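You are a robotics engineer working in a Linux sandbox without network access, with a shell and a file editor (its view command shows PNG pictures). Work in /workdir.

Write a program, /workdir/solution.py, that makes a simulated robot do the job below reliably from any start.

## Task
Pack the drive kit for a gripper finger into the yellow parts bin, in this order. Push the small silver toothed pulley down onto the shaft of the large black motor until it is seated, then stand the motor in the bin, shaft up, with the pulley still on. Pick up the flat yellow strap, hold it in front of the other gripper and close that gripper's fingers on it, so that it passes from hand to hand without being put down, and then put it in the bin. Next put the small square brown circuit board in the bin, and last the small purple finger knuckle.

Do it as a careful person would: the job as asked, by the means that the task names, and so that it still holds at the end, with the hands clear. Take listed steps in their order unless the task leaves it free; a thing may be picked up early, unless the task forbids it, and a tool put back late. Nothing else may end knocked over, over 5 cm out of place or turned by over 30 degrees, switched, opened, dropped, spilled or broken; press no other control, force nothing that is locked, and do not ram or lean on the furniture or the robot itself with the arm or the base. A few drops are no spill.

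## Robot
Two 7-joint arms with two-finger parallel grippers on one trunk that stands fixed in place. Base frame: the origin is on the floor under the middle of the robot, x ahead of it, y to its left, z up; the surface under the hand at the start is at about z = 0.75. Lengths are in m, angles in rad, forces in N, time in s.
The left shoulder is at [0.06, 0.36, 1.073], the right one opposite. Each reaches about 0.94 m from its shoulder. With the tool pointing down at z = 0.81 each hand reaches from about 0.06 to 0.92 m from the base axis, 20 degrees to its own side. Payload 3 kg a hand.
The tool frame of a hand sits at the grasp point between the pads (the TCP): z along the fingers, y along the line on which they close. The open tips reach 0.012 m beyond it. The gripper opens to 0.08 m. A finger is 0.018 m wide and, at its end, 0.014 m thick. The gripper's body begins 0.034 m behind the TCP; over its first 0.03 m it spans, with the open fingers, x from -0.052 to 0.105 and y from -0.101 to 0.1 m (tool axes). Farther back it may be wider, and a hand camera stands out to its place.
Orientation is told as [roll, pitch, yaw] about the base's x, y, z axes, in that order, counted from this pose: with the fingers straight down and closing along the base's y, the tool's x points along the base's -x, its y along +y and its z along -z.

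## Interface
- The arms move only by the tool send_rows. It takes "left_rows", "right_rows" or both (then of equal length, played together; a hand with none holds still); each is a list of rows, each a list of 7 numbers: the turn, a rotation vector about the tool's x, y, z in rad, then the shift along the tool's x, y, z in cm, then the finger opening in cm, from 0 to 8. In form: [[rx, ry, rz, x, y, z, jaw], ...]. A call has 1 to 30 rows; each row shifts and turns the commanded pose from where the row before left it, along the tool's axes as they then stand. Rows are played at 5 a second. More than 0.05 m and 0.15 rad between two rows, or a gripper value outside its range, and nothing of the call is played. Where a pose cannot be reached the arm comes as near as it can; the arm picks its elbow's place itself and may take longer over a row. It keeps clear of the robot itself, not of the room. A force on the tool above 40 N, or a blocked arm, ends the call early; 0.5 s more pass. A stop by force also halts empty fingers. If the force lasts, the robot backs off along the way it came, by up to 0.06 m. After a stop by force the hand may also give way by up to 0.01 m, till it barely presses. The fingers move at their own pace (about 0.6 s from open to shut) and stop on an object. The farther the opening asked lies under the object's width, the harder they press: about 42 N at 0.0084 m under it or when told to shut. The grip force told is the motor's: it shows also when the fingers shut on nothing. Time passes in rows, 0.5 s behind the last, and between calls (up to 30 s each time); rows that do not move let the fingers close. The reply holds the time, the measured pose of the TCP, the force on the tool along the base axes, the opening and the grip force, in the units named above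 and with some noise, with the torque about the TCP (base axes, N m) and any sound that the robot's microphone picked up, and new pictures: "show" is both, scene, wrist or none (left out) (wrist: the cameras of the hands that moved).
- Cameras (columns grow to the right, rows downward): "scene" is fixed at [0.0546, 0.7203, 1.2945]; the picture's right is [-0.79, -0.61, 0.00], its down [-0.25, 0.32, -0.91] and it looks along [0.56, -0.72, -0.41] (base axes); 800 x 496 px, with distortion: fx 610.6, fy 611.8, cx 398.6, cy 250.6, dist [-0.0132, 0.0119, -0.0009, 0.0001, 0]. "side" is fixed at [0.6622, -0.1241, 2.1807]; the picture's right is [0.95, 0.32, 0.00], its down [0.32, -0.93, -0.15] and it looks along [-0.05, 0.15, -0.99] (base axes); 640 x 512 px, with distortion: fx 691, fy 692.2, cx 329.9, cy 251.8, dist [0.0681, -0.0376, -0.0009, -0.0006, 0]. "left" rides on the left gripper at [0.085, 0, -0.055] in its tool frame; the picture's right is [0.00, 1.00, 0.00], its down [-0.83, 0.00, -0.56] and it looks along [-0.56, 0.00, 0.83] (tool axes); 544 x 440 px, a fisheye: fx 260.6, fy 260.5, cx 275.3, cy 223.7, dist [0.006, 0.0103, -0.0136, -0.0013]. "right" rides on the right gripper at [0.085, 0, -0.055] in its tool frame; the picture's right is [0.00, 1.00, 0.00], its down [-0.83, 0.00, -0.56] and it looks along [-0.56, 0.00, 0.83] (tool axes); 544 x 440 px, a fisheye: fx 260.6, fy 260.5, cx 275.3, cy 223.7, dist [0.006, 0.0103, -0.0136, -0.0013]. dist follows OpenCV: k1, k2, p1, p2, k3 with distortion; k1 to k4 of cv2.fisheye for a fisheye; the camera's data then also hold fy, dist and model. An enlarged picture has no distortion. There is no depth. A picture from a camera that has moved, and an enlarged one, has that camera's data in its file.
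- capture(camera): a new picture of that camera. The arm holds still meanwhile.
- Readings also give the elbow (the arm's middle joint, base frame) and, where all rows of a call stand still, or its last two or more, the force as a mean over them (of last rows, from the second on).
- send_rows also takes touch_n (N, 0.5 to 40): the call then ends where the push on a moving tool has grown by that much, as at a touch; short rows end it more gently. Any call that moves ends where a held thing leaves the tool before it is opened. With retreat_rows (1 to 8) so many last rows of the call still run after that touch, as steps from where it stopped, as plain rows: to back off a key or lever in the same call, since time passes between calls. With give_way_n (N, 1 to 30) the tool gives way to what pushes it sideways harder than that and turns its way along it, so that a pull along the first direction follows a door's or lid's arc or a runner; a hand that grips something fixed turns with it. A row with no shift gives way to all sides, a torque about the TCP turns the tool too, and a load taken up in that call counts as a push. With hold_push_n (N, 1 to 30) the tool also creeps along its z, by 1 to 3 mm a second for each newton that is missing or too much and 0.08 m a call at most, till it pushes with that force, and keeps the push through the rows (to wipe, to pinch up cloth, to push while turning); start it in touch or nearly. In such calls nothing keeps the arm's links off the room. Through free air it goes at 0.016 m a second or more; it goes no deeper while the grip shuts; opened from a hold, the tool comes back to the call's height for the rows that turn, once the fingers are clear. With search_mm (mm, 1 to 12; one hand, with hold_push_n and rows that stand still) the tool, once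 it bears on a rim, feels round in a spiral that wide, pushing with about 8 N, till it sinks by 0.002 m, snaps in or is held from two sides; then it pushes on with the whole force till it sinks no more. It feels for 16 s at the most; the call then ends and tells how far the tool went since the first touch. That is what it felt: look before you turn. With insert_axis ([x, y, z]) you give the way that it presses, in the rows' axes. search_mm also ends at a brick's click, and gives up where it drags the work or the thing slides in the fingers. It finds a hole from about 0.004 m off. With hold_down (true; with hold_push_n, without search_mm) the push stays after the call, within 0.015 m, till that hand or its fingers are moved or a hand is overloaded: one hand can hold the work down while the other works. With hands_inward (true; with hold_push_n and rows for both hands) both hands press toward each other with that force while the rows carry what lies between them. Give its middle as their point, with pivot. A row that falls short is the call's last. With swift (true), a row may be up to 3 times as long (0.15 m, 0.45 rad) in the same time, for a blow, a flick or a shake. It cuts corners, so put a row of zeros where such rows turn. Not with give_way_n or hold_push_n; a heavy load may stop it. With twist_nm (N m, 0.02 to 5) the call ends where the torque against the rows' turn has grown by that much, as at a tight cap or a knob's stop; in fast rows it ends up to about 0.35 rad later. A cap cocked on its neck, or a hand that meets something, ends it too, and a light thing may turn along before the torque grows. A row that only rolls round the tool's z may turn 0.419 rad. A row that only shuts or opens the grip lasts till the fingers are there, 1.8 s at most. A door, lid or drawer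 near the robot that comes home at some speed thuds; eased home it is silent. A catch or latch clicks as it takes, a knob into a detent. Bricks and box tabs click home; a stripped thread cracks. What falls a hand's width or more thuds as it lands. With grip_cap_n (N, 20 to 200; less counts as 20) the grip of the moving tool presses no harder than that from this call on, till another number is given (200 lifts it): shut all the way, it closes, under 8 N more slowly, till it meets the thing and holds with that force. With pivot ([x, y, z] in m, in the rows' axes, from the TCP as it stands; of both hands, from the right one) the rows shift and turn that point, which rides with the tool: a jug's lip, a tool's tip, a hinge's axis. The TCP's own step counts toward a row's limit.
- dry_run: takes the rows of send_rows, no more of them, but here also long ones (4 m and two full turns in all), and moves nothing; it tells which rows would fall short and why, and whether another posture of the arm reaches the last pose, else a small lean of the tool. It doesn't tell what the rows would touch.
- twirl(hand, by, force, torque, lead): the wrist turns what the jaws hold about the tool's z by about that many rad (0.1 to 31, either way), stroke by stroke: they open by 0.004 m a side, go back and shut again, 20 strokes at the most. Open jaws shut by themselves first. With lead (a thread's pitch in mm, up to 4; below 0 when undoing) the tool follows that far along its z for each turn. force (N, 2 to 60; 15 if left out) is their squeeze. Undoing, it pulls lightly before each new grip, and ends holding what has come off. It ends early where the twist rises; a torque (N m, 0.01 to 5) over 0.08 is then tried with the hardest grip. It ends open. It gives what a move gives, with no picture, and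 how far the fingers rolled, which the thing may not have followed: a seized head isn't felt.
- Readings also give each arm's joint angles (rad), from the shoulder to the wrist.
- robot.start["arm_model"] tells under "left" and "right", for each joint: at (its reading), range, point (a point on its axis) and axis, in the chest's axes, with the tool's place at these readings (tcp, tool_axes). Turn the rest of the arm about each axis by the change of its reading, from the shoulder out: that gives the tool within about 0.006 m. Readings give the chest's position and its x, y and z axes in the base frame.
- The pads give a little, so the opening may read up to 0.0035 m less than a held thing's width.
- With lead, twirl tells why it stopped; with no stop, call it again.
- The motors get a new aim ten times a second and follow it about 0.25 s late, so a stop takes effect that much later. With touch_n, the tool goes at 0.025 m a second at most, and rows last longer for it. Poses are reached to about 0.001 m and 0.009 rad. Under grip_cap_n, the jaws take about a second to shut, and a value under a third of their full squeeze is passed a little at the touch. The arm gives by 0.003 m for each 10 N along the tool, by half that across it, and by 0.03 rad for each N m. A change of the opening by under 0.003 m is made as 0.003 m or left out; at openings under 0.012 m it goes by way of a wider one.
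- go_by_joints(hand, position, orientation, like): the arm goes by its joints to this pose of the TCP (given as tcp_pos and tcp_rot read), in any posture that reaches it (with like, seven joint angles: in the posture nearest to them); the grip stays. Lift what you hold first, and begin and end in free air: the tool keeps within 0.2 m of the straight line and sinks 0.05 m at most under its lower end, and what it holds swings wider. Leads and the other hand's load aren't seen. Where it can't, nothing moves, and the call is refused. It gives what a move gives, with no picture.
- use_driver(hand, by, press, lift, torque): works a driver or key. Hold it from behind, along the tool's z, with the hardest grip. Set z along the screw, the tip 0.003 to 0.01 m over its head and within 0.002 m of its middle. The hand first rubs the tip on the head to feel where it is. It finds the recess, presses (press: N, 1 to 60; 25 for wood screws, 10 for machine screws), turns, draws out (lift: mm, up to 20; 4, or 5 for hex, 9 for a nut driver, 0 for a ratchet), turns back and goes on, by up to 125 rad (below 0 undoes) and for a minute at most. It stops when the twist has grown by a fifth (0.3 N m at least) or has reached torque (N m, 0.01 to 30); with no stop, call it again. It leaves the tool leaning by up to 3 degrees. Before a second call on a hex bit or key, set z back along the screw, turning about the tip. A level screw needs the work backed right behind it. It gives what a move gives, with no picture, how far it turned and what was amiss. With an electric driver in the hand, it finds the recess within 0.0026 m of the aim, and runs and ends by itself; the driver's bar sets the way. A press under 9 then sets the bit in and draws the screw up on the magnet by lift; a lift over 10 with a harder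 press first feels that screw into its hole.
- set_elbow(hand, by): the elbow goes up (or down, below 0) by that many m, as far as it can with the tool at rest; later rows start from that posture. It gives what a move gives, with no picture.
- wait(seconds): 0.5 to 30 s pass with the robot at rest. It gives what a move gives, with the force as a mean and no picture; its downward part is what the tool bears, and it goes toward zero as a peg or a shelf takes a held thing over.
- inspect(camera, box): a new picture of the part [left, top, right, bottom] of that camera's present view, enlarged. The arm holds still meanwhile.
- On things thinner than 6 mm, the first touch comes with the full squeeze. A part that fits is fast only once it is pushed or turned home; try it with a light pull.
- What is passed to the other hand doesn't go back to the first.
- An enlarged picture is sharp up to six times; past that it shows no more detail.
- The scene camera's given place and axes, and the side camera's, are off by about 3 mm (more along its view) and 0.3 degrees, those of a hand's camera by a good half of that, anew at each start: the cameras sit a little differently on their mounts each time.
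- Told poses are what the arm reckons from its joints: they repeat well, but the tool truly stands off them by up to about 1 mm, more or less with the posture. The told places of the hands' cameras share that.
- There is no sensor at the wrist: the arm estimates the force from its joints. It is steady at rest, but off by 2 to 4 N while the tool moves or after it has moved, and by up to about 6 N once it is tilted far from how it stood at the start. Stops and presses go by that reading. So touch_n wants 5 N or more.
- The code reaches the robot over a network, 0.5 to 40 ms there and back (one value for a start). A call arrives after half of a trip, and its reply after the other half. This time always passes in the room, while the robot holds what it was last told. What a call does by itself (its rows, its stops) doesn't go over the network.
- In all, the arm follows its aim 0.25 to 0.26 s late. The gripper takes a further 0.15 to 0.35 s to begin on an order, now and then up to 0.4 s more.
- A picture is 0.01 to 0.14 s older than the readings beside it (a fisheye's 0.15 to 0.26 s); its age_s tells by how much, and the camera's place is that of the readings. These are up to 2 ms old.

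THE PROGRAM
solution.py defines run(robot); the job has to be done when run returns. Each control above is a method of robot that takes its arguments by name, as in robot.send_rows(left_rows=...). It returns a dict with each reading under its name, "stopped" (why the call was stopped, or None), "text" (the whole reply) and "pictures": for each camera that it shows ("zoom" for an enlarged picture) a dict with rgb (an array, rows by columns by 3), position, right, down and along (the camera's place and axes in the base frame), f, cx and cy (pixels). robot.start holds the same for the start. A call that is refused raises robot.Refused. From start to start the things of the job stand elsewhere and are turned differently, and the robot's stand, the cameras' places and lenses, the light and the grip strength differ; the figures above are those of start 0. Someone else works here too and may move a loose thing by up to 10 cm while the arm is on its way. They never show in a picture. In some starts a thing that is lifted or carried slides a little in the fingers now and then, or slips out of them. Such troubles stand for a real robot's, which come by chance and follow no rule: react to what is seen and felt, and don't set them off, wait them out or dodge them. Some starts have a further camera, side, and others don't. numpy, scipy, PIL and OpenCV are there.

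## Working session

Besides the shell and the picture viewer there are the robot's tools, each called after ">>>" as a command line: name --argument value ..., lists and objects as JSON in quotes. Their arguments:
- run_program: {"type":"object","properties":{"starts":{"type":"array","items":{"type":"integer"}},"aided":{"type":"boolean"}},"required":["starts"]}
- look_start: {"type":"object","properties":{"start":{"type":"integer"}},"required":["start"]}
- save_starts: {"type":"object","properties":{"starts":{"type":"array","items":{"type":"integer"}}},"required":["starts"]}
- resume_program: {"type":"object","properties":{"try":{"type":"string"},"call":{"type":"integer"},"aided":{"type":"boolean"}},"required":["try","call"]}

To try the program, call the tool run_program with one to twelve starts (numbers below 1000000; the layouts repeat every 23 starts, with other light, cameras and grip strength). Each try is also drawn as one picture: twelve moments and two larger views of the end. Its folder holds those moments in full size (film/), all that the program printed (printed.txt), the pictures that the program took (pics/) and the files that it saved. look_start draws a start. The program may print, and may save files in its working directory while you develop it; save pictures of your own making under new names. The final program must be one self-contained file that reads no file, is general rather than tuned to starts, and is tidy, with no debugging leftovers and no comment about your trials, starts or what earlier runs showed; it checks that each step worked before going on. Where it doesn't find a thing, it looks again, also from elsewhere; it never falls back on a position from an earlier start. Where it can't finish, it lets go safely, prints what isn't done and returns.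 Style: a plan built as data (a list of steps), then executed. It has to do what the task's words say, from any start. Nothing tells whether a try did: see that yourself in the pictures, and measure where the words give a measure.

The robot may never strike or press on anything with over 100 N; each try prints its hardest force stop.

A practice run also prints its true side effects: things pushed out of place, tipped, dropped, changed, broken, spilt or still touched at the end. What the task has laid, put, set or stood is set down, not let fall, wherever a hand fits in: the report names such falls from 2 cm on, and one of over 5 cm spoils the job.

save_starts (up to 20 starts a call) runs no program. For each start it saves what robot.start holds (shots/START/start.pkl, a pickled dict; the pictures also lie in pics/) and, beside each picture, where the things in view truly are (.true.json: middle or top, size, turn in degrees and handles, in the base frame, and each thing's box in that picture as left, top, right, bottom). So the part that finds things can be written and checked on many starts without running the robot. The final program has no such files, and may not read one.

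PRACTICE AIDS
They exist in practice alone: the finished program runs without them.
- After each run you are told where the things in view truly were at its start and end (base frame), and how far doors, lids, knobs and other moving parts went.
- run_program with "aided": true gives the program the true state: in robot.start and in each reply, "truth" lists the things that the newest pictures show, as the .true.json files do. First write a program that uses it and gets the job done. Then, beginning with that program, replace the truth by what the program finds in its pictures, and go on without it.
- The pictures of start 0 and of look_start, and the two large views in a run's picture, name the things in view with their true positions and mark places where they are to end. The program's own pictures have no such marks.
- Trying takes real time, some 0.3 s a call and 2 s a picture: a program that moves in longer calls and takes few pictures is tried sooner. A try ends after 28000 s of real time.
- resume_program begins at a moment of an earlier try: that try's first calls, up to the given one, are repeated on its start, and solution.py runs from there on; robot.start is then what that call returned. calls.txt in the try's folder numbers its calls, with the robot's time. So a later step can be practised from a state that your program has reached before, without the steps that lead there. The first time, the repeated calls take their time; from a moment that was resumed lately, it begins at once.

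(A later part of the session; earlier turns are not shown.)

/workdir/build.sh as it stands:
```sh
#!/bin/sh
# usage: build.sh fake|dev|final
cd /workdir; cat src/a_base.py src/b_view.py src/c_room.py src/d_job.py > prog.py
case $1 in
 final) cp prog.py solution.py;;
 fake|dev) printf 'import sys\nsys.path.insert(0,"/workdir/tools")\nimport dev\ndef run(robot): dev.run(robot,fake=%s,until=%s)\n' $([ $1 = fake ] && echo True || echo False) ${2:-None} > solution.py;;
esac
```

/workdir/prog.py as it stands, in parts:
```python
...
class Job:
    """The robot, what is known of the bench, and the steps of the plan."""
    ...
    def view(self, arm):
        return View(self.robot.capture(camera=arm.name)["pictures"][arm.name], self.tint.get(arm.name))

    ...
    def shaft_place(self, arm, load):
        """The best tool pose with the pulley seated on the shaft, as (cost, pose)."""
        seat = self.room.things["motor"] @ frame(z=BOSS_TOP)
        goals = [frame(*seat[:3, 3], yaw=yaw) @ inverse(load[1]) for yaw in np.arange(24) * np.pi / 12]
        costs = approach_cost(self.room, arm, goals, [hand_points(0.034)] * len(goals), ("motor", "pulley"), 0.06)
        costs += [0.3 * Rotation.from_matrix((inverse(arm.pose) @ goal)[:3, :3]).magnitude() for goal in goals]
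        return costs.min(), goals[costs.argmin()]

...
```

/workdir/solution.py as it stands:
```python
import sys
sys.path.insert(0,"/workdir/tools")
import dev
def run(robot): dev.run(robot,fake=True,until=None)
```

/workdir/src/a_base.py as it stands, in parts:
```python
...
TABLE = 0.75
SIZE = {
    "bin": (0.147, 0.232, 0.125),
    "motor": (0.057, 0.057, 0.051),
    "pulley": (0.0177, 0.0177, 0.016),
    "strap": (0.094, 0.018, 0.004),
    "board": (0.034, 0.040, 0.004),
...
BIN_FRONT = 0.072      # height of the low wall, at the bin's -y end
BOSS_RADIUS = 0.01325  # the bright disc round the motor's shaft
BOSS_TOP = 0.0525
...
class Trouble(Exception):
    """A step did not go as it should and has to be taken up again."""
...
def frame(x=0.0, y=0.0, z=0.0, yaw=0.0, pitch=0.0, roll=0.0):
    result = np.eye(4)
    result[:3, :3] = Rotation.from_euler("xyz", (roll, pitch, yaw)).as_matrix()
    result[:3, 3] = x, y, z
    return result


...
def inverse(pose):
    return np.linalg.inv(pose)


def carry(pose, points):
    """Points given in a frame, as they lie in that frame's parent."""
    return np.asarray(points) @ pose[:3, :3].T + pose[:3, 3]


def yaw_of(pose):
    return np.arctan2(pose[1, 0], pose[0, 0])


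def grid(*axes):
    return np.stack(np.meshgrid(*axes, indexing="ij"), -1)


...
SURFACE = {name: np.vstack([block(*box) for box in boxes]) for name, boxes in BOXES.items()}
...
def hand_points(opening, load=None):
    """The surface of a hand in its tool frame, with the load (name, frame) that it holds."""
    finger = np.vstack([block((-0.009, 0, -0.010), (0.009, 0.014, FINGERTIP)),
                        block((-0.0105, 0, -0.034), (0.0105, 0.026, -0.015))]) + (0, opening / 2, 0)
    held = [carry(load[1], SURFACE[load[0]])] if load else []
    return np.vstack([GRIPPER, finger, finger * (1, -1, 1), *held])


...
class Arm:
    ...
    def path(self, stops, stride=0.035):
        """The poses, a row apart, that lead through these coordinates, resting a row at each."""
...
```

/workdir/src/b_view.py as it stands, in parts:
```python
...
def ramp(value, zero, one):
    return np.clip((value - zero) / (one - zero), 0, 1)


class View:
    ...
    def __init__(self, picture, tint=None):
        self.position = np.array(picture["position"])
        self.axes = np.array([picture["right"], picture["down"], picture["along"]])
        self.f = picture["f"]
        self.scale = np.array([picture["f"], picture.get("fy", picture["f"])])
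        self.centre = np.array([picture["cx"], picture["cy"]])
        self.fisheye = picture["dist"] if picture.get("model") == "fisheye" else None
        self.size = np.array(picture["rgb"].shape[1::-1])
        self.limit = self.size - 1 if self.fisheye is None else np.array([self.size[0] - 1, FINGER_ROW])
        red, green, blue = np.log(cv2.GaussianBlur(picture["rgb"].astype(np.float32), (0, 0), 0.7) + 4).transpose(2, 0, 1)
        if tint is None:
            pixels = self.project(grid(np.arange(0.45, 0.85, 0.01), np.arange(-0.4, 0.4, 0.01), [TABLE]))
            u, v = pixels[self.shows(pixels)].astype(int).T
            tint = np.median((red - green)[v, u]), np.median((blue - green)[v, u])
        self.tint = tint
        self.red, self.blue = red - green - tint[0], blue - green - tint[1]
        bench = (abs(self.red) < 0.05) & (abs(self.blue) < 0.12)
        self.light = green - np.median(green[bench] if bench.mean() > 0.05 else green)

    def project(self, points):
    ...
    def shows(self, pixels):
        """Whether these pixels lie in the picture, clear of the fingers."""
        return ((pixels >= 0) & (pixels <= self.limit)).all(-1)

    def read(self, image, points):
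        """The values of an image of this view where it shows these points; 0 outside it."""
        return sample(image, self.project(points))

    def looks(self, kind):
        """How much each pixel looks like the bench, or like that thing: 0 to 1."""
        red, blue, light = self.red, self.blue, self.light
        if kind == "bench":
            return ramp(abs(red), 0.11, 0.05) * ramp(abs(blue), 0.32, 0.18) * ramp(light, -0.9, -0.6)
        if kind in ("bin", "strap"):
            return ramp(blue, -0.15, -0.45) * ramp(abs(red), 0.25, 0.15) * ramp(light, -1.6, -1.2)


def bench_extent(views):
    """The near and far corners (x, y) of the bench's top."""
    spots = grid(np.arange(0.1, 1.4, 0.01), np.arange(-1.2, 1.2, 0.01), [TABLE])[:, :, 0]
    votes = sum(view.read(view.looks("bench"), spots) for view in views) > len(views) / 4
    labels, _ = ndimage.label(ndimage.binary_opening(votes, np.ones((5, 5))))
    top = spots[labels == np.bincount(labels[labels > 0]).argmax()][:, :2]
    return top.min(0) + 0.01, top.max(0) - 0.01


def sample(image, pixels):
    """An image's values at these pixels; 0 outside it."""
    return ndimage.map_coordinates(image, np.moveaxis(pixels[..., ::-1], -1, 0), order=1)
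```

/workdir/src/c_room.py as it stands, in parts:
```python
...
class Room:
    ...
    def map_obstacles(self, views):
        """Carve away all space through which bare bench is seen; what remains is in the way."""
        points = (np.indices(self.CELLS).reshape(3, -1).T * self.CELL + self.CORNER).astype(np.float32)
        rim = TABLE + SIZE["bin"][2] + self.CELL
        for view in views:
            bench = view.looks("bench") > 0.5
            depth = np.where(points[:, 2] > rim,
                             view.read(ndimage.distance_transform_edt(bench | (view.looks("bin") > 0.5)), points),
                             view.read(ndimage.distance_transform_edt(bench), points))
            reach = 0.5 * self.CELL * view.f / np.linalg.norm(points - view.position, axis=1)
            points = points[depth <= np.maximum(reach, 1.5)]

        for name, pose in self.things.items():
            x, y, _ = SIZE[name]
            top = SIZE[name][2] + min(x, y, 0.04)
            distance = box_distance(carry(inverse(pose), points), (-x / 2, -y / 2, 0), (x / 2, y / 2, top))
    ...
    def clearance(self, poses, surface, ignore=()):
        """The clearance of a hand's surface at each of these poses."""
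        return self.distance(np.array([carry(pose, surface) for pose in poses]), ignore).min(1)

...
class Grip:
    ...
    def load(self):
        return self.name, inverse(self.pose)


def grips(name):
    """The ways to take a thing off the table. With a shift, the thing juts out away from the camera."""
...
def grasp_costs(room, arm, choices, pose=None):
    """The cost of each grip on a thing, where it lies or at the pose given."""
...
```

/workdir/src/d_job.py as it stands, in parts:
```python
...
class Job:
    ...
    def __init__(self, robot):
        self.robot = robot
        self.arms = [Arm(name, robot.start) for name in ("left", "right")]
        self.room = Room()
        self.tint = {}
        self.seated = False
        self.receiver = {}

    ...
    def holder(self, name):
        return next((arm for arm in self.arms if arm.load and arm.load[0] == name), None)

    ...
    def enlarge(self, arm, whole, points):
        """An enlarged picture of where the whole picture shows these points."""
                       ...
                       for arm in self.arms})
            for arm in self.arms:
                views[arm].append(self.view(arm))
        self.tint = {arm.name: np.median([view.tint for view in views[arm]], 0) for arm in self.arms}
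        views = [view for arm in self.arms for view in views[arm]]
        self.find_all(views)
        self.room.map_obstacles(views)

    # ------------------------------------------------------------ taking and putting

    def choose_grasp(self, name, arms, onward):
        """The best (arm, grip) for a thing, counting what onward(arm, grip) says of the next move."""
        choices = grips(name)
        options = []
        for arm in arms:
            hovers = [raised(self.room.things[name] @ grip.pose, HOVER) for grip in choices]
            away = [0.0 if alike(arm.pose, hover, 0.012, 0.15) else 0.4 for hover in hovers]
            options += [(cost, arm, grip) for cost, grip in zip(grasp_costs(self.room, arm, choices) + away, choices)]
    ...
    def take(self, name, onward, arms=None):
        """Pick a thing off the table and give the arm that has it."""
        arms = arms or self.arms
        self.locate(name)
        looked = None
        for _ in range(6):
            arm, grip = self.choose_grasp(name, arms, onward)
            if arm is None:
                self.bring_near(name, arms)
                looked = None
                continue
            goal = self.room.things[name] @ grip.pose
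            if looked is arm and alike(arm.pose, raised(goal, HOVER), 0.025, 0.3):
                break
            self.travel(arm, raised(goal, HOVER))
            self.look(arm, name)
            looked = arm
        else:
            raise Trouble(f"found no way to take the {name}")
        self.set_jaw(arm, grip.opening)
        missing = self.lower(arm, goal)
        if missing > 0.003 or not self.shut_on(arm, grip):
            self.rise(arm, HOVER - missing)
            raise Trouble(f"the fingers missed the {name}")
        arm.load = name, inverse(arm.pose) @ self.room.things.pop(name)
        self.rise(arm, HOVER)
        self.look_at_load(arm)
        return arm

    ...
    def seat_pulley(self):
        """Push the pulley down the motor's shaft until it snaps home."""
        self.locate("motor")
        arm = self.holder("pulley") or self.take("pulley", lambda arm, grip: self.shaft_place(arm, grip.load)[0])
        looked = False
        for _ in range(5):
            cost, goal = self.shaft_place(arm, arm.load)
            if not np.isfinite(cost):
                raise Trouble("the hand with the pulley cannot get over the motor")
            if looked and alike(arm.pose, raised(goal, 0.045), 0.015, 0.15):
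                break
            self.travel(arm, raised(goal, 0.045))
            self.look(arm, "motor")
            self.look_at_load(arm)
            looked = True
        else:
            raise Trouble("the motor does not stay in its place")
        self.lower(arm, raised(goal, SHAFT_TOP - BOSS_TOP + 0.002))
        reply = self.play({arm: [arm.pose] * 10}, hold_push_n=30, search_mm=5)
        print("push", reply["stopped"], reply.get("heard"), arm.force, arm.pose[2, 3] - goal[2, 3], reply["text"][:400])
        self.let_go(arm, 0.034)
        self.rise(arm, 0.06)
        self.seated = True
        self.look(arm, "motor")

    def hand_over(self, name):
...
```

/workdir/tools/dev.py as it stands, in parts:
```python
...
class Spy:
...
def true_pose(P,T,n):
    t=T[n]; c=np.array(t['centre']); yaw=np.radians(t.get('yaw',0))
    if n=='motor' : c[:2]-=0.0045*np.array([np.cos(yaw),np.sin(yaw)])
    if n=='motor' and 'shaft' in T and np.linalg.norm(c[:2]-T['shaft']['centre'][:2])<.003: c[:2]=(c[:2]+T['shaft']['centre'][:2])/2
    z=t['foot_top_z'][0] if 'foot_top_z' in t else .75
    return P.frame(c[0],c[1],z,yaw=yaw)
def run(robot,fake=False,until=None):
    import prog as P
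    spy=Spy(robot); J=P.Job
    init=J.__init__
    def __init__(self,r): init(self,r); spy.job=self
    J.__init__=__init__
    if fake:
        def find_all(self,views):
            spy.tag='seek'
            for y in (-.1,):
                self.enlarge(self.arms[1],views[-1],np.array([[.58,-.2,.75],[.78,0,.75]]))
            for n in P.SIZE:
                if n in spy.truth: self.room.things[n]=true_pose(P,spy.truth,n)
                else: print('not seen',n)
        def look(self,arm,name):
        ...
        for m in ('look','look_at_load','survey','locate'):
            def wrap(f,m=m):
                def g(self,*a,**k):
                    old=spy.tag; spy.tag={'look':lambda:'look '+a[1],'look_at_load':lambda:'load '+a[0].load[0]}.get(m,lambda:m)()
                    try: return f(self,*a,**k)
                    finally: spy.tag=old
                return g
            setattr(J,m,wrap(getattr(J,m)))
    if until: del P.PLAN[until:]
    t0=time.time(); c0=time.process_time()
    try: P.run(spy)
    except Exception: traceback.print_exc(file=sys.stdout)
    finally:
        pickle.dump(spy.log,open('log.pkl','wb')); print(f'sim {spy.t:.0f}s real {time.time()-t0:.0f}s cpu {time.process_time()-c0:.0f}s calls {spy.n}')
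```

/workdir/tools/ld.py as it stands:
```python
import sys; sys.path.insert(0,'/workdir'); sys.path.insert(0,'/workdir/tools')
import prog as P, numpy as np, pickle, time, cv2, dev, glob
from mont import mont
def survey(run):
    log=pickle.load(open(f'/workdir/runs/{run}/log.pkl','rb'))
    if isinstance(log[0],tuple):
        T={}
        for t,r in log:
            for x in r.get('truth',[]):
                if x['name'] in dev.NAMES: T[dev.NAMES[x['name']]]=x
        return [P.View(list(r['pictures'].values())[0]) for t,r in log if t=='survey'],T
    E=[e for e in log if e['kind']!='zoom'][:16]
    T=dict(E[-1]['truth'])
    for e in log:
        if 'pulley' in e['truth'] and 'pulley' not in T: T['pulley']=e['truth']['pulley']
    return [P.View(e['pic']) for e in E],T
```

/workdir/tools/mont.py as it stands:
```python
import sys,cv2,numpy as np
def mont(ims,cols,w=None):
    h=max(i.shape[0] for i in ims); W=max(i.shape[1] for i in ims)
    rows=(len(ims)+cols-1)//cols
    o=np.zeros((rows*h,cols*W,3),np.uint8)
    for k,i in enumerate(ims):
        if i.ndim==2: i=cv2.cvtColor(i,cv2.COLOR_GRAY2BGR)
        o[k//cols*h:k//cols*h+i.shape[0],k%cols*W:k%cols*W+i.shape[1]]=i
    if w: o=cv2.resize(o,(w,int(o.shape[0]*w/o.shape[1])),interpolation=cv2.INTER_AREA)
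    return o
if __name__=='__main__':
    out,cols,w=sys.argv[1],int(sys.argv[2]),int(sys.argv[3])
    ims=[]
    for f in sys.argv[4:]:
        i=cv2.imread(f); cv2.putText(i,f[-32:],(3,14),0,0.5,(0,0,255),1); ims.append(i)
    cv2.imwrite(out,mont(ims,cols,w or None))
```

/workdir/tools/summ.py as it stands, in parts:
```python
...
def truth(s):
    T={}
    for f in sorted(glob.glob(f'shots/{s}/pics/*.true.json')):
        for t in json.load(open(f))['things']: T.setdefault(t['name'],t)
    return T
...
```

View /workdir/v/a.png

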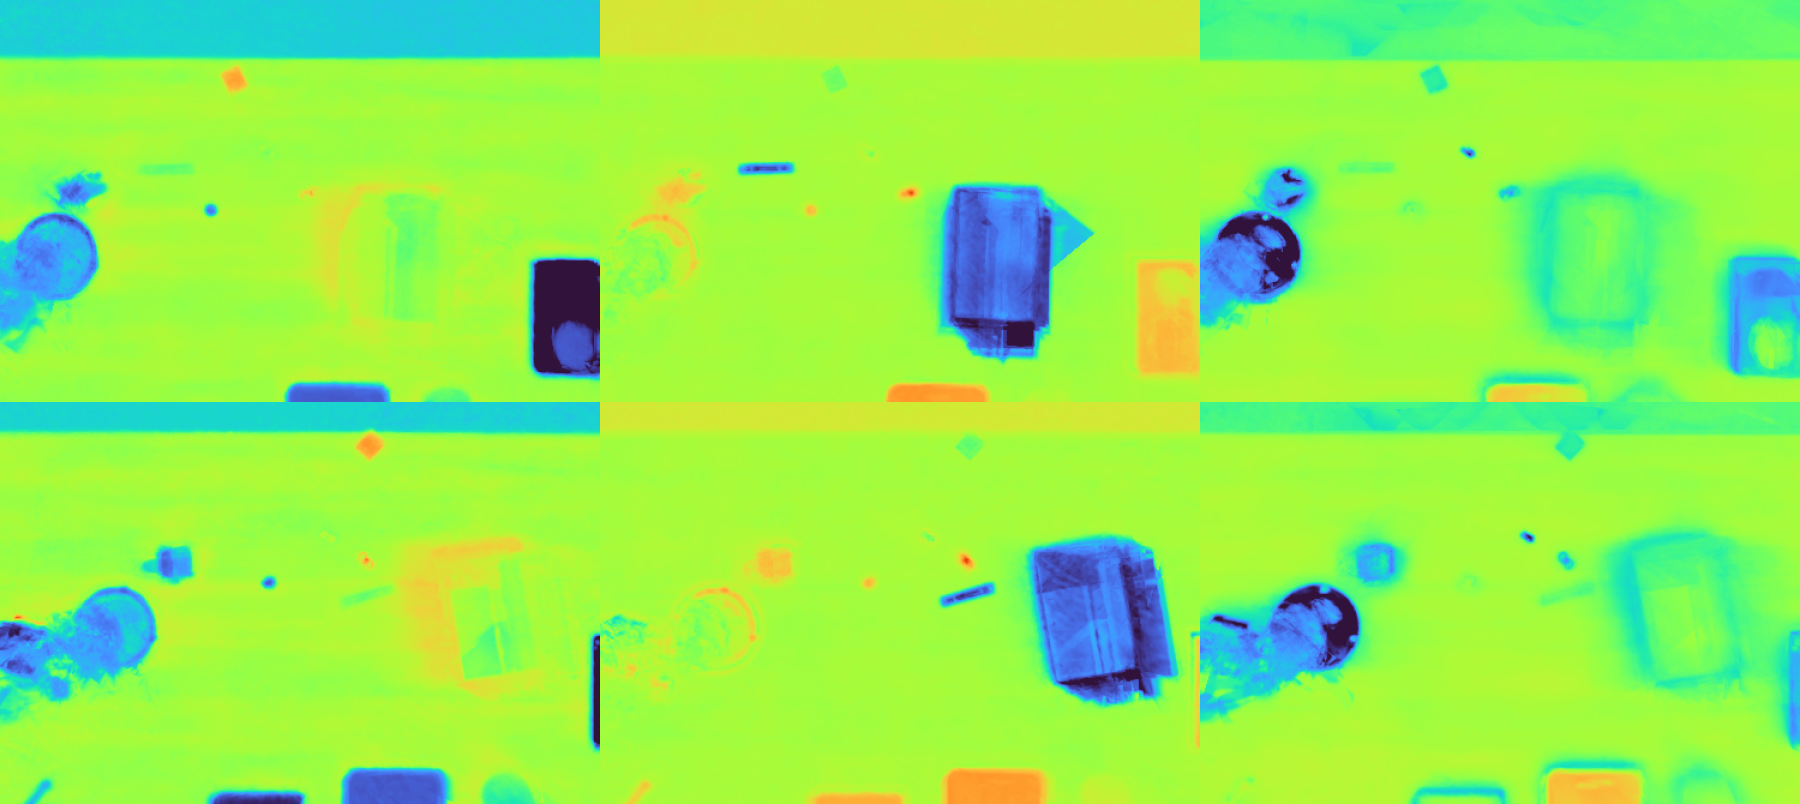

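```bash
cd /workdir; python - <<'E'
p='src/b_view.py'; s=open(p).read()
s=s[:s.index("    def looks(")]+'''    def looks(self, kind):
        """How much each pixel has this kind of look, from 0 to 1 (but for "bright" and "dark")."""
        if kind not in self.known:
            self.known[kind] = LOOKS[kind](self.red, self.blue, self.light).astype(np.float32)
        return self.known[kind]


LOOKS = {
    "bench": lambda red, blue, light: ramp(abs(red), 0.11, 0.05) * ramp(abs(blue), 0.32, 0.18) * ramp(light, -0.9, -0.6),
    "shaded bench": lambda red, blue, light: ramp(abs(red), 0.15, 0.07) * ramp(abs(blue), 0.45, 0.25) * ramp(light, -1.3, -0.9),
    "yellow": lambda red, blue, light: ramp(blue, -0.15, -0.5) * ramp(abs(red), 0.25, 0.15) * ramp(light, -1.7, -1.2),
    "brown": lambda red, blue, light: ramp(red, 0.035, 0.095) * ramp(blue, 0.25, 0.1) * ramp(blue, -0.6, -0.4),
    "purple": lambda red, blue, light: ramp(blue, 0.1, 0.45) * ramp(red + 0.2 * blue, -0.1, 0.0),
    "grey": lambda red, blue, light: ramp(red, -0.05, -0.19) * ramp(blue, -0.05, 0.1),
    "silver": lambda red, blue, light: ramp(red, -0.05, -0.19) * ramp(blue, -0.05, 0.1) * ramp(light, -1.0, -0.6),
    "bright": lambda red, blue, light: light / 0.6,
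    "dark": lambda red, blue, light: -light / 0.6,
}


def sample(image, pixels):
    """An image's values at these pixels; 0 outside it."""
    return ndimage.map_coordinates(image, np.moveaxis(pixels[..., ::-1], -1, 0), order=1)


def bench_extent(views):
    """The near and far corners (x, y) of the bench's top."""
    spots = grid(np.arange(0.1, 1.4, 0.01), np.arange(-1.2, 1.2, 0.01), [TABLE])[:, :, 0]
    votes = sum(view.read(view.looks("bench"), spots) for view in views) > len(views) / 4
    labels, _ = ndimage.label(ndimage.binary_opening(votes, np.ones((5, 5))))
    top = spots[labels == np.bincount(labels[labels > 0]).argmax()][:, :2]
    return top.min(0) + 0.01, top.max(0) - 0.01


# ---------------------------------------------------------------- finding things

def circle(radius, z, x=0.0):
    angles = np.arange(32) * np.pi / 16
    return np.column_stack([x + radius * np.cos(angles), radius * np.sin(angles), np.full(32, z)])


def corners(name):
    x, y, z = SIZE[name]
    return grid((-x / 2, x / 2), (-y / 2, y / 2), (0, z)).reshape(-1, 3)


MOTOR_PLATE = np.array([(sx * a, sy * b, SIZE["motor"][2]) for sx in (-1, 1) for sy in (-1, 1)
                        for a, b in ((0.0285, 0.021), (0.021, 0.0285))])

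# The outlines by which a thing is measured: points whose hull shows in a picture, and the look inside it.
OUTLINES = {
    "bin": [(corners("bin"), "yellow")],
    "motor": [(MOTOR_PLATE, "grey"), (circle(BOSS_RADIUS, BOSS_TOP), "bright")],
    "pulley": [(circle(0.0086, SIZE["pulley"][2]), "silver"), (circle(0.0041, SIZE["pulley"][2]), "dark")],
    "strap": [(corners("strap"), "yellow")],
    "board": [(corners("board"), "brown")],
    "knuckle": [(np.vstack([circle(0.007, z, x) for x in (-0.009, 0.009) for z in (0, 0.012)]), "purple")],
}
SYMMETRY = {"bin": 2, "motor": 4, "pulley": 36, "strap": 2, "board": 2, "knuckle": 2}


def spot(name, views, low, high, floor=TABLE):
    """Candidates for a thing between two corners (x, y), best first, as (score, frame).

    The views are laid over each other as seen from straight above, at the height of the thing's
    top; a candidate is where its shape has its colour within and bare bench round about.
    """
    points, kind = OUTLINES[name][0]
    cell = 0.004 if name == "bin" else 0.002
    height = 0.04 if name == "bin" else points[:, 2].max()
    spots = grid(np.arange(low[0], high[0], cell), np.arange(low[1], high[1], cell), [floor + height])[:, :, 0]
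    pixels = [view.project(spots) for view in views]
    count = np.maximum(sum(view.shows(px) for view, px in zip(views, pixels)), min(3, len(views)))
    own, around = [(sum(sample(view.looks(look), px) * view.shows(px) for view, px in zip(views, pixels)) / count)
                   .astype(np.float32) for look in (kind, "shaded bench")]
    half = int(np.linalg.norm(points[:, :2], axis=1).max() / cell) + 9
    yaws = np.arange(0, 2 * np.pi / SYMMETRY[name] - 1e-6, np.pi / 18)
    scores = []
    for yaw in yaws:
        shape = np.zeros((2 * half + 1, 2 * half + 1), np.uint8)
        hull = cv2.convexHull((carry(frame(yaw=yaw), points)[:, 1::-1] / cell + half).round().astype(np.int32))
        outside = ndimage.distance_transform_edt(cv2.fillConvexPoly(shape, hull, 1) == 0)
        ring = (outside > 2) & (outside < 7)
        inner, ring_own, ring_bare = [cv2.filter2D(image, -1, mask / np.float32(mask.sum()), borderType=cv2.BORDER_CONSTANT)
                                      for image, mask in ((own, shape), (own, ring), (around, ring))]
        scores.append((inner - ring_own) * (0.3 + 0.7 * ring_bare))
    best = np.max(scores, 0)
    peaks = np.argwhere((best == ndimage.maximum_filter(best, half)) & (best > 0.08))
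    found = [(best[i, j], frame(*spots[i, j, :2], floor, yaws[np.argmax(np.array(scores)[:, i, j])])) for i, j in peaks]
    return sorted(found, key=lambda candidate: -candidate[0])[:4]


def contrast(view, points, kind, band):
    """How clearly a view shows the hull of these points as an edge, judged over a band that wide."""
    hull = cv2.convexHull(view.project(points).astype(np.float32))[:, 0].astype(float)
    sides = np.roll(hull, -1, 0) - hull
    lengths = np.linalg.norm(sides, axis=1) + 1e-9
    along = (np.arange(96) + 0.5) / 96 * lengths.sum()
    side = np.searchsorted(np.cumsum(lengths), along)
    direction = sides[side] / lengths[side, None]
    edge = hull[side] + direction * (along - (np.cumsum(lengths) - lengths)[side])[:, None]
    reach = max(1.5, band * view.f / np.linalg.norm(points.mean(0) - view.position))
    outward = direction[:, ::-1] * (1, -1) * reach * np.array([0.2, 0.6, 1.0])[:, None, None]
    step = (sample(view.looks(kind), edge - outward) - sample(view.looks(kind), edge + outward)).mean(0)
    shown = view.shows(edge - outward[-1]) & view.shows(edge + outward[-1])
    return np.clip(step, -1, 1) * shown, shown


def match(name, views, pose, band):
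    """How well the views show the thing's outlines at this pose, from 0 to 1."""
    parts = [contrast(view, carry(pose, points), kind, band) for view in views for points, kind in OUTLINES[name]]
    steps, shown = np.sum(parts, (0, 2))
    return steps / max(shown, 48 * len(OUTLINES[name]))


def refine(name, views, placed, bands=(0.004, 0.0012)):
    """Adjust the three numbers of placed(a, b, angle) till the outlines fit. Gives (match, frame)."""
    unit = np.array([1, 1, 1 / max(SIZE[name][:2]) * 2])
    best = np.zeros(3)
    for band in bands:
        result = optimize.minimize(lambda v: -match(name, views, placed(*v * unit), band), best, method="Nelder-Mead",
                                   options={"initial_simplex": best + band * np.vstack([np.zeros(3), np.eye(3)]),
                                            "xatol": band / 20, "fatol": 1e-3})
        best = result.x
    return -result.fun, placed(*best * unit)


def refine_standing(name, views, guess, **options):
    return refine(name, views, lambda x, y, yaw: guess @ frame(x, y, yaw=yaw), **options)


def face_bin(views, pose):
    """Turn a bin's frame so that -y is its open end, where the views see past the low wall."""
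    gap = grid(np.linspace(-0.045, 0.045, 7), [-0.114], np.linspace(BIN_FRONT + 0.02, 0.115, 3)).reshape(-1, 3)

    def openness(candidate):
        pixels = [view.project(carry(candidate, gap)) for view in views]
        return sum((view.shows(px) * (1 - sample(view.looks("yellow"), px))).sum() for view, px in zip(views, pixels))

    return max(pose, pose @ frame(yaw=np.pi), key=openness)


'''
s=s.replace("        self.tint = tint\n","        self.tint = tint\n        self.known = {}\n")
open(p,'w').write(s)
p='src/c_room.py'; s=open(p).read()
s=s.replace('view.looks("bin")','view.looks("yellow")')
open(p,'w').write(s)
E
./build.sh fake; cat > tools/t3.py <<'E'
import sys; sys.path.insert(0,'/workdir/tools')
from ld import *
def err(n,pose,T):
    if n not in T: return f'({pose[0,3]:.3f},{pose[1,3]:.3f})'
    t=dev.true_pose(P,T,n); d=(pose-t)[:2,3]*1000; per=360/P.SYMMETRY[n] if n!='bin' else 360
    a=(np.degrees(P.yaw_of(pose)-P.yaw_of(t))+per/2)%per-per/2
    return f'[{d[0]:.1f} {d[1]:.1f} {a:.1f}°]'
if __name__=='__main__':
  for run in sys.argv[1:]:
    V,T=survey(run); print(run)
    for n in P.SIZE:
        t0=time.time(); C=P.spot(n,V,(.3,-.6),(1.0,.6)); t1=time.time()
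        s=f'  {n:8s}'
        for k,(sc,pose) in enumerate(C[:3]):
            m,f=P.refine_standing(n,V,pose,bands=(.008,.003) if n=='bin' else (.003,))
            if n=='bin': f=P.face_bin(V,f)
            s+=f' {sc:.2f} m{m:.2f} {err(n,f,T)}'
        print(s,f'{t1-t0:.1f}+{time.time()-t1:.1f}s')
E
python tools/t3.py 008_start101 008_start103 008_start105 009_start106 009_start107
```

```text
008_start101
  bin      0.35 m0.05 [-31.4 16.3 -93.4°] 0.27 m0.18 [50.2 36.6 -90.5°] 0.2+0.5s
  motor    0.60 m0.32 [0.6 0.7 13.9°] 0.27 m0.12 [449.5 199.2 -14.4°] 0.15 m0.04 [228.1 567.0 3.1°] 0.6+0.7s
  pulley   0.52 m0.24 (0.680,-0.151) 0.33 m0.05 (0.993,-0.011) 0.29 m0.12 (0.769,0.397) 0.4+0.5s
  strap    0.59 m0.42 [-0.4 -0.4 -0.3°] 0.17 m0.16 [25.1 303.3 -7.2°] 0.17 m0.14 [-10.3 349.1 -90.0°] 1.0+0.3s
  board    0.69 m0.44 [-0.3 -0.1 0.2°] 0.10 m0.09 [-131.9 130.5 -74.5°] 0.09 m0.11 [-75.2 -463.2 -75.5°] 0.8+0.3s
  knuckle  0.53 m0.36 [0.5 0.4 2.6°] 0.08 m0.10 [536.8 -682.0 -77.9°] 0.8+0.2s
008_start103
  bin      0.35 m0.07 [-39.2 -2.7 88.8°] 0.31 m0.16 [23.0 44.4 90.7°] 0.2+0.5s
  motor    0.62 m0.44 [-1.5 -0.2 0.7°] 0.25 m0.07 [372.1 174.0 -18.6°] 0.24 m0.06 [378.2 113.1 -7.6°] 0.6+0.5s
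  pulley   0.68 m0.35 (0.629,-0.052) 0.31 m0.12 (0.987,0.004) 0.24 m0.03 (0.992,0.079) 0.4+0.5s
  strap    0.69 m0.52 [-0.8 -1.5 0.2°] 0.20 m0.17 [-30.4 119.9 81.4°] 0.15 m0.15 [101.1 143.9 86.6°] 0.9+0.3s
  board    0.70 m0.49 [-0.3 -1.6 0.7°] 0.16 m0.11 [241.7 91.0 -44.0°] 0.14 m0.09 [332.2 107.8 -40.6°] 0.8+0.3s
  knuckle  0.51 m0.33 [1.4 -0.4 1.2°] 0.8+0.1s
008_start105
  bin      0.35 m0.17 [32.2 -53.3 -89.6°] 0.34 m0.06 [62.2 48.5 -91.7°] 0.2+0.5s
  motor    0.62 m0.40 [-0.7 -3.7 0.9°] 0.27 m0.08 [383.5 -69.1 36.3°] 0.27 m0.11 [385.1 -127.7 -38.6°] 0.6+0.6s
  pulley   0.60 m0.22 (0.632,-0.102) 0.30 m0.11 (0.963,-0.471) 0.28 m0.16 (0.720,0.535) 0.4+0.5s
  strap    0.62 m0.37 [1.3 -1.9 0.8°] 0.17 m0.13 [54.6 371.6 -80.2°] 0.13 m0.14 [126.4 307.5 10.5°] 1.0+0.4s
  board    0.73 m0.42 [1.7 -2.3 -0.5°] 0.8+0.1s
  knuckle  0.51 m0.28 [-2.3 -0.6 3.5°] 0.8+0.1s
009_start106
  bin      0.34 m0.15 [-41.0 -42.2 91.2°] 0.2+0.2s
  motor    0.51 m0.42 [-2.0 1.2 0.2°] 0.24 m0.06 [324.1 448.0 40.8°] 0.22 m0.06 [323.9 386.4 -43.9°] 0.7+0.7s
  pulley   0.53 m0.30 (0.678,-0.150) 0.29 m0.07 (0.983,0.135) 0.27 m0.04 (0.987,-0.016) 0.5+0.6s
  strap    0.65 m0.47 [-2.3 0.6 -0.4°] 0.16 m0.13 [35.1 362.6 -0.1°] 0.13 m0.09 [75.7 451.2 -88.5°] 1.0+0.3s
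  board    0.75 m0.47 [-1.2 0.8 0.1°] 0.10 m0.09 [226.0 178.1 65.8°] 0.10 m0.09 [312.2 174.7 60.9°] 0.8+0.3s
  knuckle  0.41 m0.29 [-0.8 -1.4 -10.2°] 0.8+0.1s
009_start107
  bin      0.31 m0.08 [16.8 35.1 89.5°] 0.31 m0.03 [-9.5 -43.1 88.9°] 0.2+0.5s
  motor    0.61 m0.38 [-2.6 -1.2 1.8°] 0.24 m0.03 [388.1 34.7 -2.2°] 0.24 m0.04 [392.2 -26.0 10.4°] 0.7+0.6s
  pulley   0.54 m0.21 (0.628,-0.153) 0.34 m0.10 (0.989,-0.099) 0.34 m0.15 (0.985,-0.237) 0.5+0.6s
  strap    0.68 m0.48 [-2.4 -2.9 -0.9°] 0.18 m0.12 [94.5 191.8 84.8°] 0.13 m0.11 [143.1 316.3 74.1°] 1.0+0.3s
  board    0.63 m0.34 [-1.3 -3.2 -0.8°] 0.09 m0.06 [106.7 154.7 -53.5°] 0.8+0.2s
  knuckle  0.53 m0.33 [-1.8 -1.0 2.9°] 0.08 m0.08 [-163.5 -942.9 78.0°] 0.9+0.2s
```

```bash
cd /workdir; python - <<'E'
p='src/b_view.py'; s=open(p).read()
s=s.replace("    height = 0.04 if name == \"bin\" else points[:, 2].max()\n","    height = BIN_FRONT - 0.01 if name == \"bin\" else points[:, 2].max()\n")
s=s.replace("    half = int(np.linalg.norm(points","    if name == \"bin\":\n        own = ramp(own, 0.65, 0.9)  # its tall walls overlap only where it truly stands\n    half = int(np.linalg.norm(points")
open(p,'w').write(s)
p='src/d_job.py'; s=open(p).read()
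s=s.replace('''    # ------------------------------------------------------------ taking and putting
''','''    def find_all(self, views):
        """Take the best candidate for every thing that should be on the table."""
        for name in SIZE:
            if self.holder(name) or name in self.put_away:
                continue
            found = []
            for score, guess in spot(name, views, (0.3, -0.6), (0.95, 0.62)):
                fit, pose = refine_standing(name, views, guess, bands=(0.008, 0.003) if name == "bin" else (0.003,))
                found.append((score + fit, face_bin(views, pose) if name == "bin" else pose))
            score, pose = max(found, key=lambda candidate: candidate[0], default=(0, None))
            self.room.things.pop(name, None)
            if score > 0.5:
                self.room.things[name] = pose

    def locate(self, name):
        """Make sure that a thing's place is known, searching the bench again if it is not."""
        if name not in self.room.things:
            self.survey()
        if name not in self.room.things:
            raise Trouble(f"the {name} is nowhere to be seen")

    def look(self, arm, name):
        """Measure a thing anew from close by; it may have been moved."""
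        whole = self.view(arm)
        expected = self.room.things.pop(name)
        if name == "bin":
            fit, pose = refine_standing(name, [whole], expected, bands=(0.004, 0.002))
            print("   bin", round(fit, 2), np.round((pose - expected)[:2, 3] * 1000, 1))
            self.room.things[name] = expected
            return
        for _, guess in spot(name, [whole], expected[:2, 3] - 0.15, expected[:2, 3] + 0.15, expected[2, 3])[:3]:
            _, guess = refine_standing(name, [whole], guess, bands=(0.003,))
            close = self.enlarge(arm, whole, carry(guess, SURFACE[name]))
            fit, pose = refine_standing(name, [close], guess, bands=(0.002, 0.0007))
            print("   look", name, round(fit, 2))
            if fit > 0.4:
                self.room.things[name] = pose
                return
        raise Trouble(f"the {name} is not where it was")

    # ------------------------------------------------------------ taking and putting
''')
s=s.replace("        self.seated = False\n","        self.put_away = set()\n").replace("        self.seated = True\n        self.look(arm, \"motor\")\n","        self.put_away.add(\"pulley\")\n        self.check(arm, \"pulley\")\n")
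s=s.replace("        self.look(arm, name)\n\n    def finish","        self.put_away.add(name)\n        self.check(arm, name)\n\n    def finish")
open(p,'w').write(s)
p='tools/dev.py'; s=open(p).read()
old=s[s.index("    if fake:"):s.index("    if until:")]
new='''    def err(n,pose):
        if n not in spy.truth: return '?'
        t=true_pose(P,spy.truth,n); d=pose[:3,:3].T@(pose-t)[:3,3]*0+(pose-t)[:3,3]*1000; per=360/P.SYMMETRY[n] if n!='bin' else 360
        a=(np.degrees(P.yaw_of(pose)-P.yaw_of(t))+per/2)%per-per/2
        return f'{n}[{d[0]:.1f} {d[1]:.1f} {a:.0f}]'
    if fake:
        def look_at_load(self,arm,watcher=None):
            name,held=arm.load; spy.tag='load '+name
            for a in [arm]+([watcher] if watcher else []):
                w=self.view(a); self.enlarge(a,w,P.carry(arm.pose@held,P.SURFACE[name]))
            t=spy.truth[name]; c=P.carry(P.inverse(arm.pose),t['centre']); e=P.carry(held,(0,0,P.SIZE[name][2]/2))
            if np.linalg.norm(c-e)>(0.0065 if name=='motor' else 0.002): print(f'   [{spy.t:.0f}s] in hand',name,np.round((c-e)*1000,1),'tilt',t.get('tilt'))
        def check(self,arm,name):
            spy.tag='check '+name; w=self.view(arm); n='motor' if name=='pulley' else name
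            self.enlarge(arm,w,P.carry(self.room.things[n],P.SURFACE[n]))
            t=spy.truth[name]; print('   check',name,np.round(P.carry(P.inverse(true_pose(P,spy.truth,'shaft' if 0 else 'motor' if name=='pulley' else 'bin')),t['centre']),3),t.get('tilt'),t['foot_top_z'])
        J.look_at_load,J.check=look_at_load,check
    for m in ('look','look_at_load','survey','check'):
        def wrap(f,m=m):
            def g(self,*a,**k):
                old=spy.tag; spy.tag={'look':lambda:'look '+a[1],'check':lambda:'check '+a[1],'look_at_load':lambda:'load '+a[0].load[0]}.get(m,lambda:m)()
                try:
                    r=f(self,*a,**k)
                    if spy.truth and m=='survey': print('   survey',*[err(n,p) for n,p in self.room.things.items()])
                    if spy.truth and m=='look' and a[1]!='bin': print('      ',a[0].name,err(a[1],self.room.things[a[1]]))
                    return r
                finally: spy.tag=old
            return g
        setattr(J,m,wrap(getattr(J,m)))
'''
s=s.replace(old,new)
open(p,'w').write(s)
E
./build.sh fake; python tools/t3.py 008_start101 008_start103 008_start105 009_start106 009_start107 | grep bin
```

```text
  bin      0.52 m0.44 [1.7 0.7 0.1°] 0.2+0.2s
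  bin      0.62 m0.36 [-0.2 -1.3 -0.3°] 0.2+0.2s
  bin      0.59 m0.33 [1.3 -0.9 0.2°] 0.2+0.1s
  bin      0.51 m0.38 [0.0 1.0 1.0°] 0.3+0.2s
  bin      0.58 m0.36 [-0.6 -2.7 -0.3°] 0.3+0.2s
```

>>> run_program --starts '[107]' --aided true

```text
start 107: the program ran to its end; ended at 26 s after 25 calls; force stops 0; side effects: none; picture: runs/010_start107/film.png
truly, at the start (base frame, m): large stepper motor shaft middle [0.578, -0.16, 0.809], turned to -0.0 degrees (shut 0.0, open 360.0); large stepper motor middle [0.578, -0.156, 0.775], turned 91.0 degrees; spares bin top [0.651, 0.06, 0.754], turned -19.0 degrees; yellow motor strap middle [0.47, -0.176, 0.752], turned -5.0 degrees; parts bin middle [0.651, 0.06, 0.812], turned -19.0 degrees; brown prototype board middle [0.537, -0.234, 0.752], turned -48.0 degrees; small purple finger knuckle middle [0.571, 0.354, 0.756], turned 36.0 degrees; boom forearm middle [0.667, -0.458, 1.056], turned to 0.0 degrees (shut 0.0, open 25.0); boom signal wire middle [0.685, -0.383, 0.98]; boom servo wire middle [0.697, -0.388, 0.966]; camera head middle [0.793, -0.314, 1.034], turned to 0.0 degrees (shut 0.0, open 40.0); boom video cable middle [0.731, -0.394, 0.98]; camera head lead middle [0.776, -0.362, 1.01]; lens focus ring middle [0.822, -0.277, 1.041], turned to 0.0 degrees (shut 0.0, open 120.0); boom upper link middle [0.662, -0.489, 0.987], turned to -0.0 degrees (shut 0.0, open 20.0); boom turntable middle [0.707, -0.399, 0.852], turned to -0.0 degrees (shut 0.0, open 20.0)
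truly, at the end (base frame, m): large stepper motor shaft middle [0.578, -0.16, 0.809], turned to -0.0 degrees (shut 0.0, open 360.0); large stepper motor middle [0.578, -0.156, 0.775], turned 91.0 degrees; spares bin top [0.651, 0.06, 0.754], turned -19.0 degrees; yellow motor strap middle [0.47, -0.176, 0.752], turned -5.0 degrees; parts bin middle [0.651, 0.06, 0.812], turned -19.0 degrees; brown prototype board middle [0.537, -0.234, 0.752], turned -48.0 degrees; small purple finger knuckle middle [0.571, 0.354, 0.756], turned 36.0 degrees; camera head middle [0.793, -0.314, 1.034], turned to 0.0 degrees (shut 0.0, open 40.0); lens focus ring middle [0.822, -0.277, 1.041], turned to 0.0 degrees (shut 0.0, open 120.0); boom signal wire middle [0.685, -0.383, 0.98]; boom forearm middle [0.667, -0.458, 1.056], turned to 0.0 degrees (shut 0.0, open 25.0); camera head lead middle [0.776, -0.362, 1.01]; boom servo wire middle [0.697, -0.388, 0.966]; boom video cable middle [0.731, -0.394, 0.98]; boom upper link middle [0.662, -0.489, 0.987], turned to -0.0 degrees (shut 0.0, open 20.0); press lever middle [0.766, 0.48, 1.031], turned to -0.0 degrees (shut 0.0, open 125.0)
truly, parts that move: large stepper motor shaft turns from 0 (shut) to 360 (open) degrees: -0 at the start, -0 to -0 on the way, -0 at the end; boom forearm turns from 0 (shut) to 25 (open) degrees: 0 at the start, 0 to 0 on the way, 0 at the end; camera head turns from 0 (shut) to 40 (open) degrees: 0 at the start, 0 to 0 on the way, 0 at the end; lens focus ring turns from 0 (shut) to 120 (open) degrees: 0 at the start, 0 to 0 on the way, 0 at the end; boom upper link turns from 0 (shut) to 20 (open) degrees: -0 at the start, -0 to -0 on the way, -0 at the end; boom turntable turns from 0 (shut) to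 20 (open) degrees: -0 at the start, -0 to -0 on the way, -0 at the end; press lever turns from 0 (shut) to 125 (open) degrees: -0 at the start, -0 to -0 on the way, -0 at the end
n bring_near
    arm = self.take(name, lambda arm, grip: 0.0, arms)
  File "/workdir/prog.py", line 905, in take
    arm, grip = self.choose_grasp(name, arms, onward)
                ~~~~~~~~~~~~~~~~~^^^^^^^^^^^^^^^^^^^^
  File "/workdir/prog.py", line 888, in choose_grasp
    options += [(cost, arm, grip) for cost, grip in zip(grasp_costs(self.room, arm, choices) + away, choices)]
                                                        ~~~~~~~~~~~^^^^^^^^^^^^^^^^^^^^^^^^^
  File "/workdir/prog.py", line 635, in grasp_costs
    cost = approach_cost(room, arm, [pose @ grip.pose for grip in choices],
                         [hand_points(grip.opening) for grip in choices], (name,))
  File "/workdir/prog.py", line 623, in approach_cost
    links = room.arm_clearance(arm, joints)
  File "/workdir/prog.py", line 523, in arm_clearance
    return self.distance(arm.forearm(joints)).min(1) - 0.06
           ~~~~~~~~~~~~~^^^^^^^^^^^^^^^^^^^^^
  File "/workdir/prog.py", line 509, in distance
    result = ndimage.map_coordinates(self.gap, ((flat - self.CORNER) / self.CELL).T, order=1, mode="nearest")
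    output = _ni_support._get_output(output, input, shape=output_shape,
                                     complex_output=complex_output)
    output = np.zeros(shape, dtype=input.dtype.name)
                                   ^^^^^^^^^^^^^^^^
    if _name_includes_bit_suffix(dtype):
       ~~~~~~~~~~~~~~~~~~~~~~~~~^^^^^^^
    elif np.issubdtype(dtype, np.flexible) and _isunsized(dtype):
         ~~~~~~~~~~~~~^^^^^^^^^^^^^^^^^^^^
    if not issubclass_(arg1, generic):
           ~~~~~~~~~~~^^^^^^^^^^^^^^^
RecursionError: maximum recursion depth exceeded
sim 26s real 223s cpu 196s calls 25
```

```bash
cd /workdir; head -5 runs/010_start107/printed.txt; cat > tools/t4.py <<'E'
import sys; sys.path.insert(0,'/workdir/tools')
from ld import *
V,T=survey(sys.argv[1])
class R: start=pickle.load(open('shots/0/start.pkl','rb')); Refused=Exception
j=P.Job(R); j.find_all(V); j.room.map_obstacles(V); room=j.room
print({n:np.round(p[:3,3],3) for n,p in room.things.items()})
g=P.grips('pulley')
for a in j.arms:
    print(np.round(P.grasp_costs(room,a,g),1))
    print(np.round([room.clearance([room.things['pulley']@k.pose],P.hand_points(k.opening),('pulley',))[0]*1000 for k in g]))
    print(j.shaft_place(a,g[0].load)[0])
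o=room.gap<0
h=np.where(o.any(2),o.shape[2]-np.argmax(o[:,:,::-1],2),0)
cv2.imwrite('v/a.png',cv2.resize(cv2.applyColorMap((h*4.3).astype(np.uint8),cv2.COLORMAP_TURBO),None,fx=4,fy=4,interpolation=0))
E
python tools/t4.py 010_start107
```

```text
   survey bin[-1.1 -2.8 -0] motor[-2.5 -0.4 2] ? strap[-2.4 -3.0 -1] board[-2.0 -2.8 -0] knuckle[-1.5 -0.4 6]
done: survey the bench
Traceback (most recent call last):
  File "/workdir/tools/dev.py", line 73, in run
    try: P.run(spy)
{'bin': array([0.65 , 0.057, 0.75 ]), 'motor': array([ 0.576, -0.161,  0.75 ]), 'pulley': array([ 0.628, -0.153,  0.75 ]), 'strap': array([ 0.468, -0.179,  0.75 ]), 'board': array([ 0.535, -0.237,  0.75 ]), 'knuckle': array([0.569, 0.354, 0.75 ])}
[inf inf inf inf inf inf inf inf inf inf inf inf inf inf inf inf inf inf
 inf inf inf inf inf inf]
[0. 0. 0. 0. 0. 0. 0. 0. 0. 0. 0. 0. 0. 0. 0. 0. 0. 0. 0. 0. 0. 0. 0. 0.]
0.010458010152585854
[inf inf inf inf inf inf inf inf inf inf inf inf inf inf inf inf inf inf
 inf inf inf inf inf inf]
[0. 0. 0. 0. 0. 0. 0. 0. 0. 0. 0. 0. 0. 0. 0. 0. 0. 0. 0. 0. 0. 0. 0. 0.]
0.00950932689011097
```

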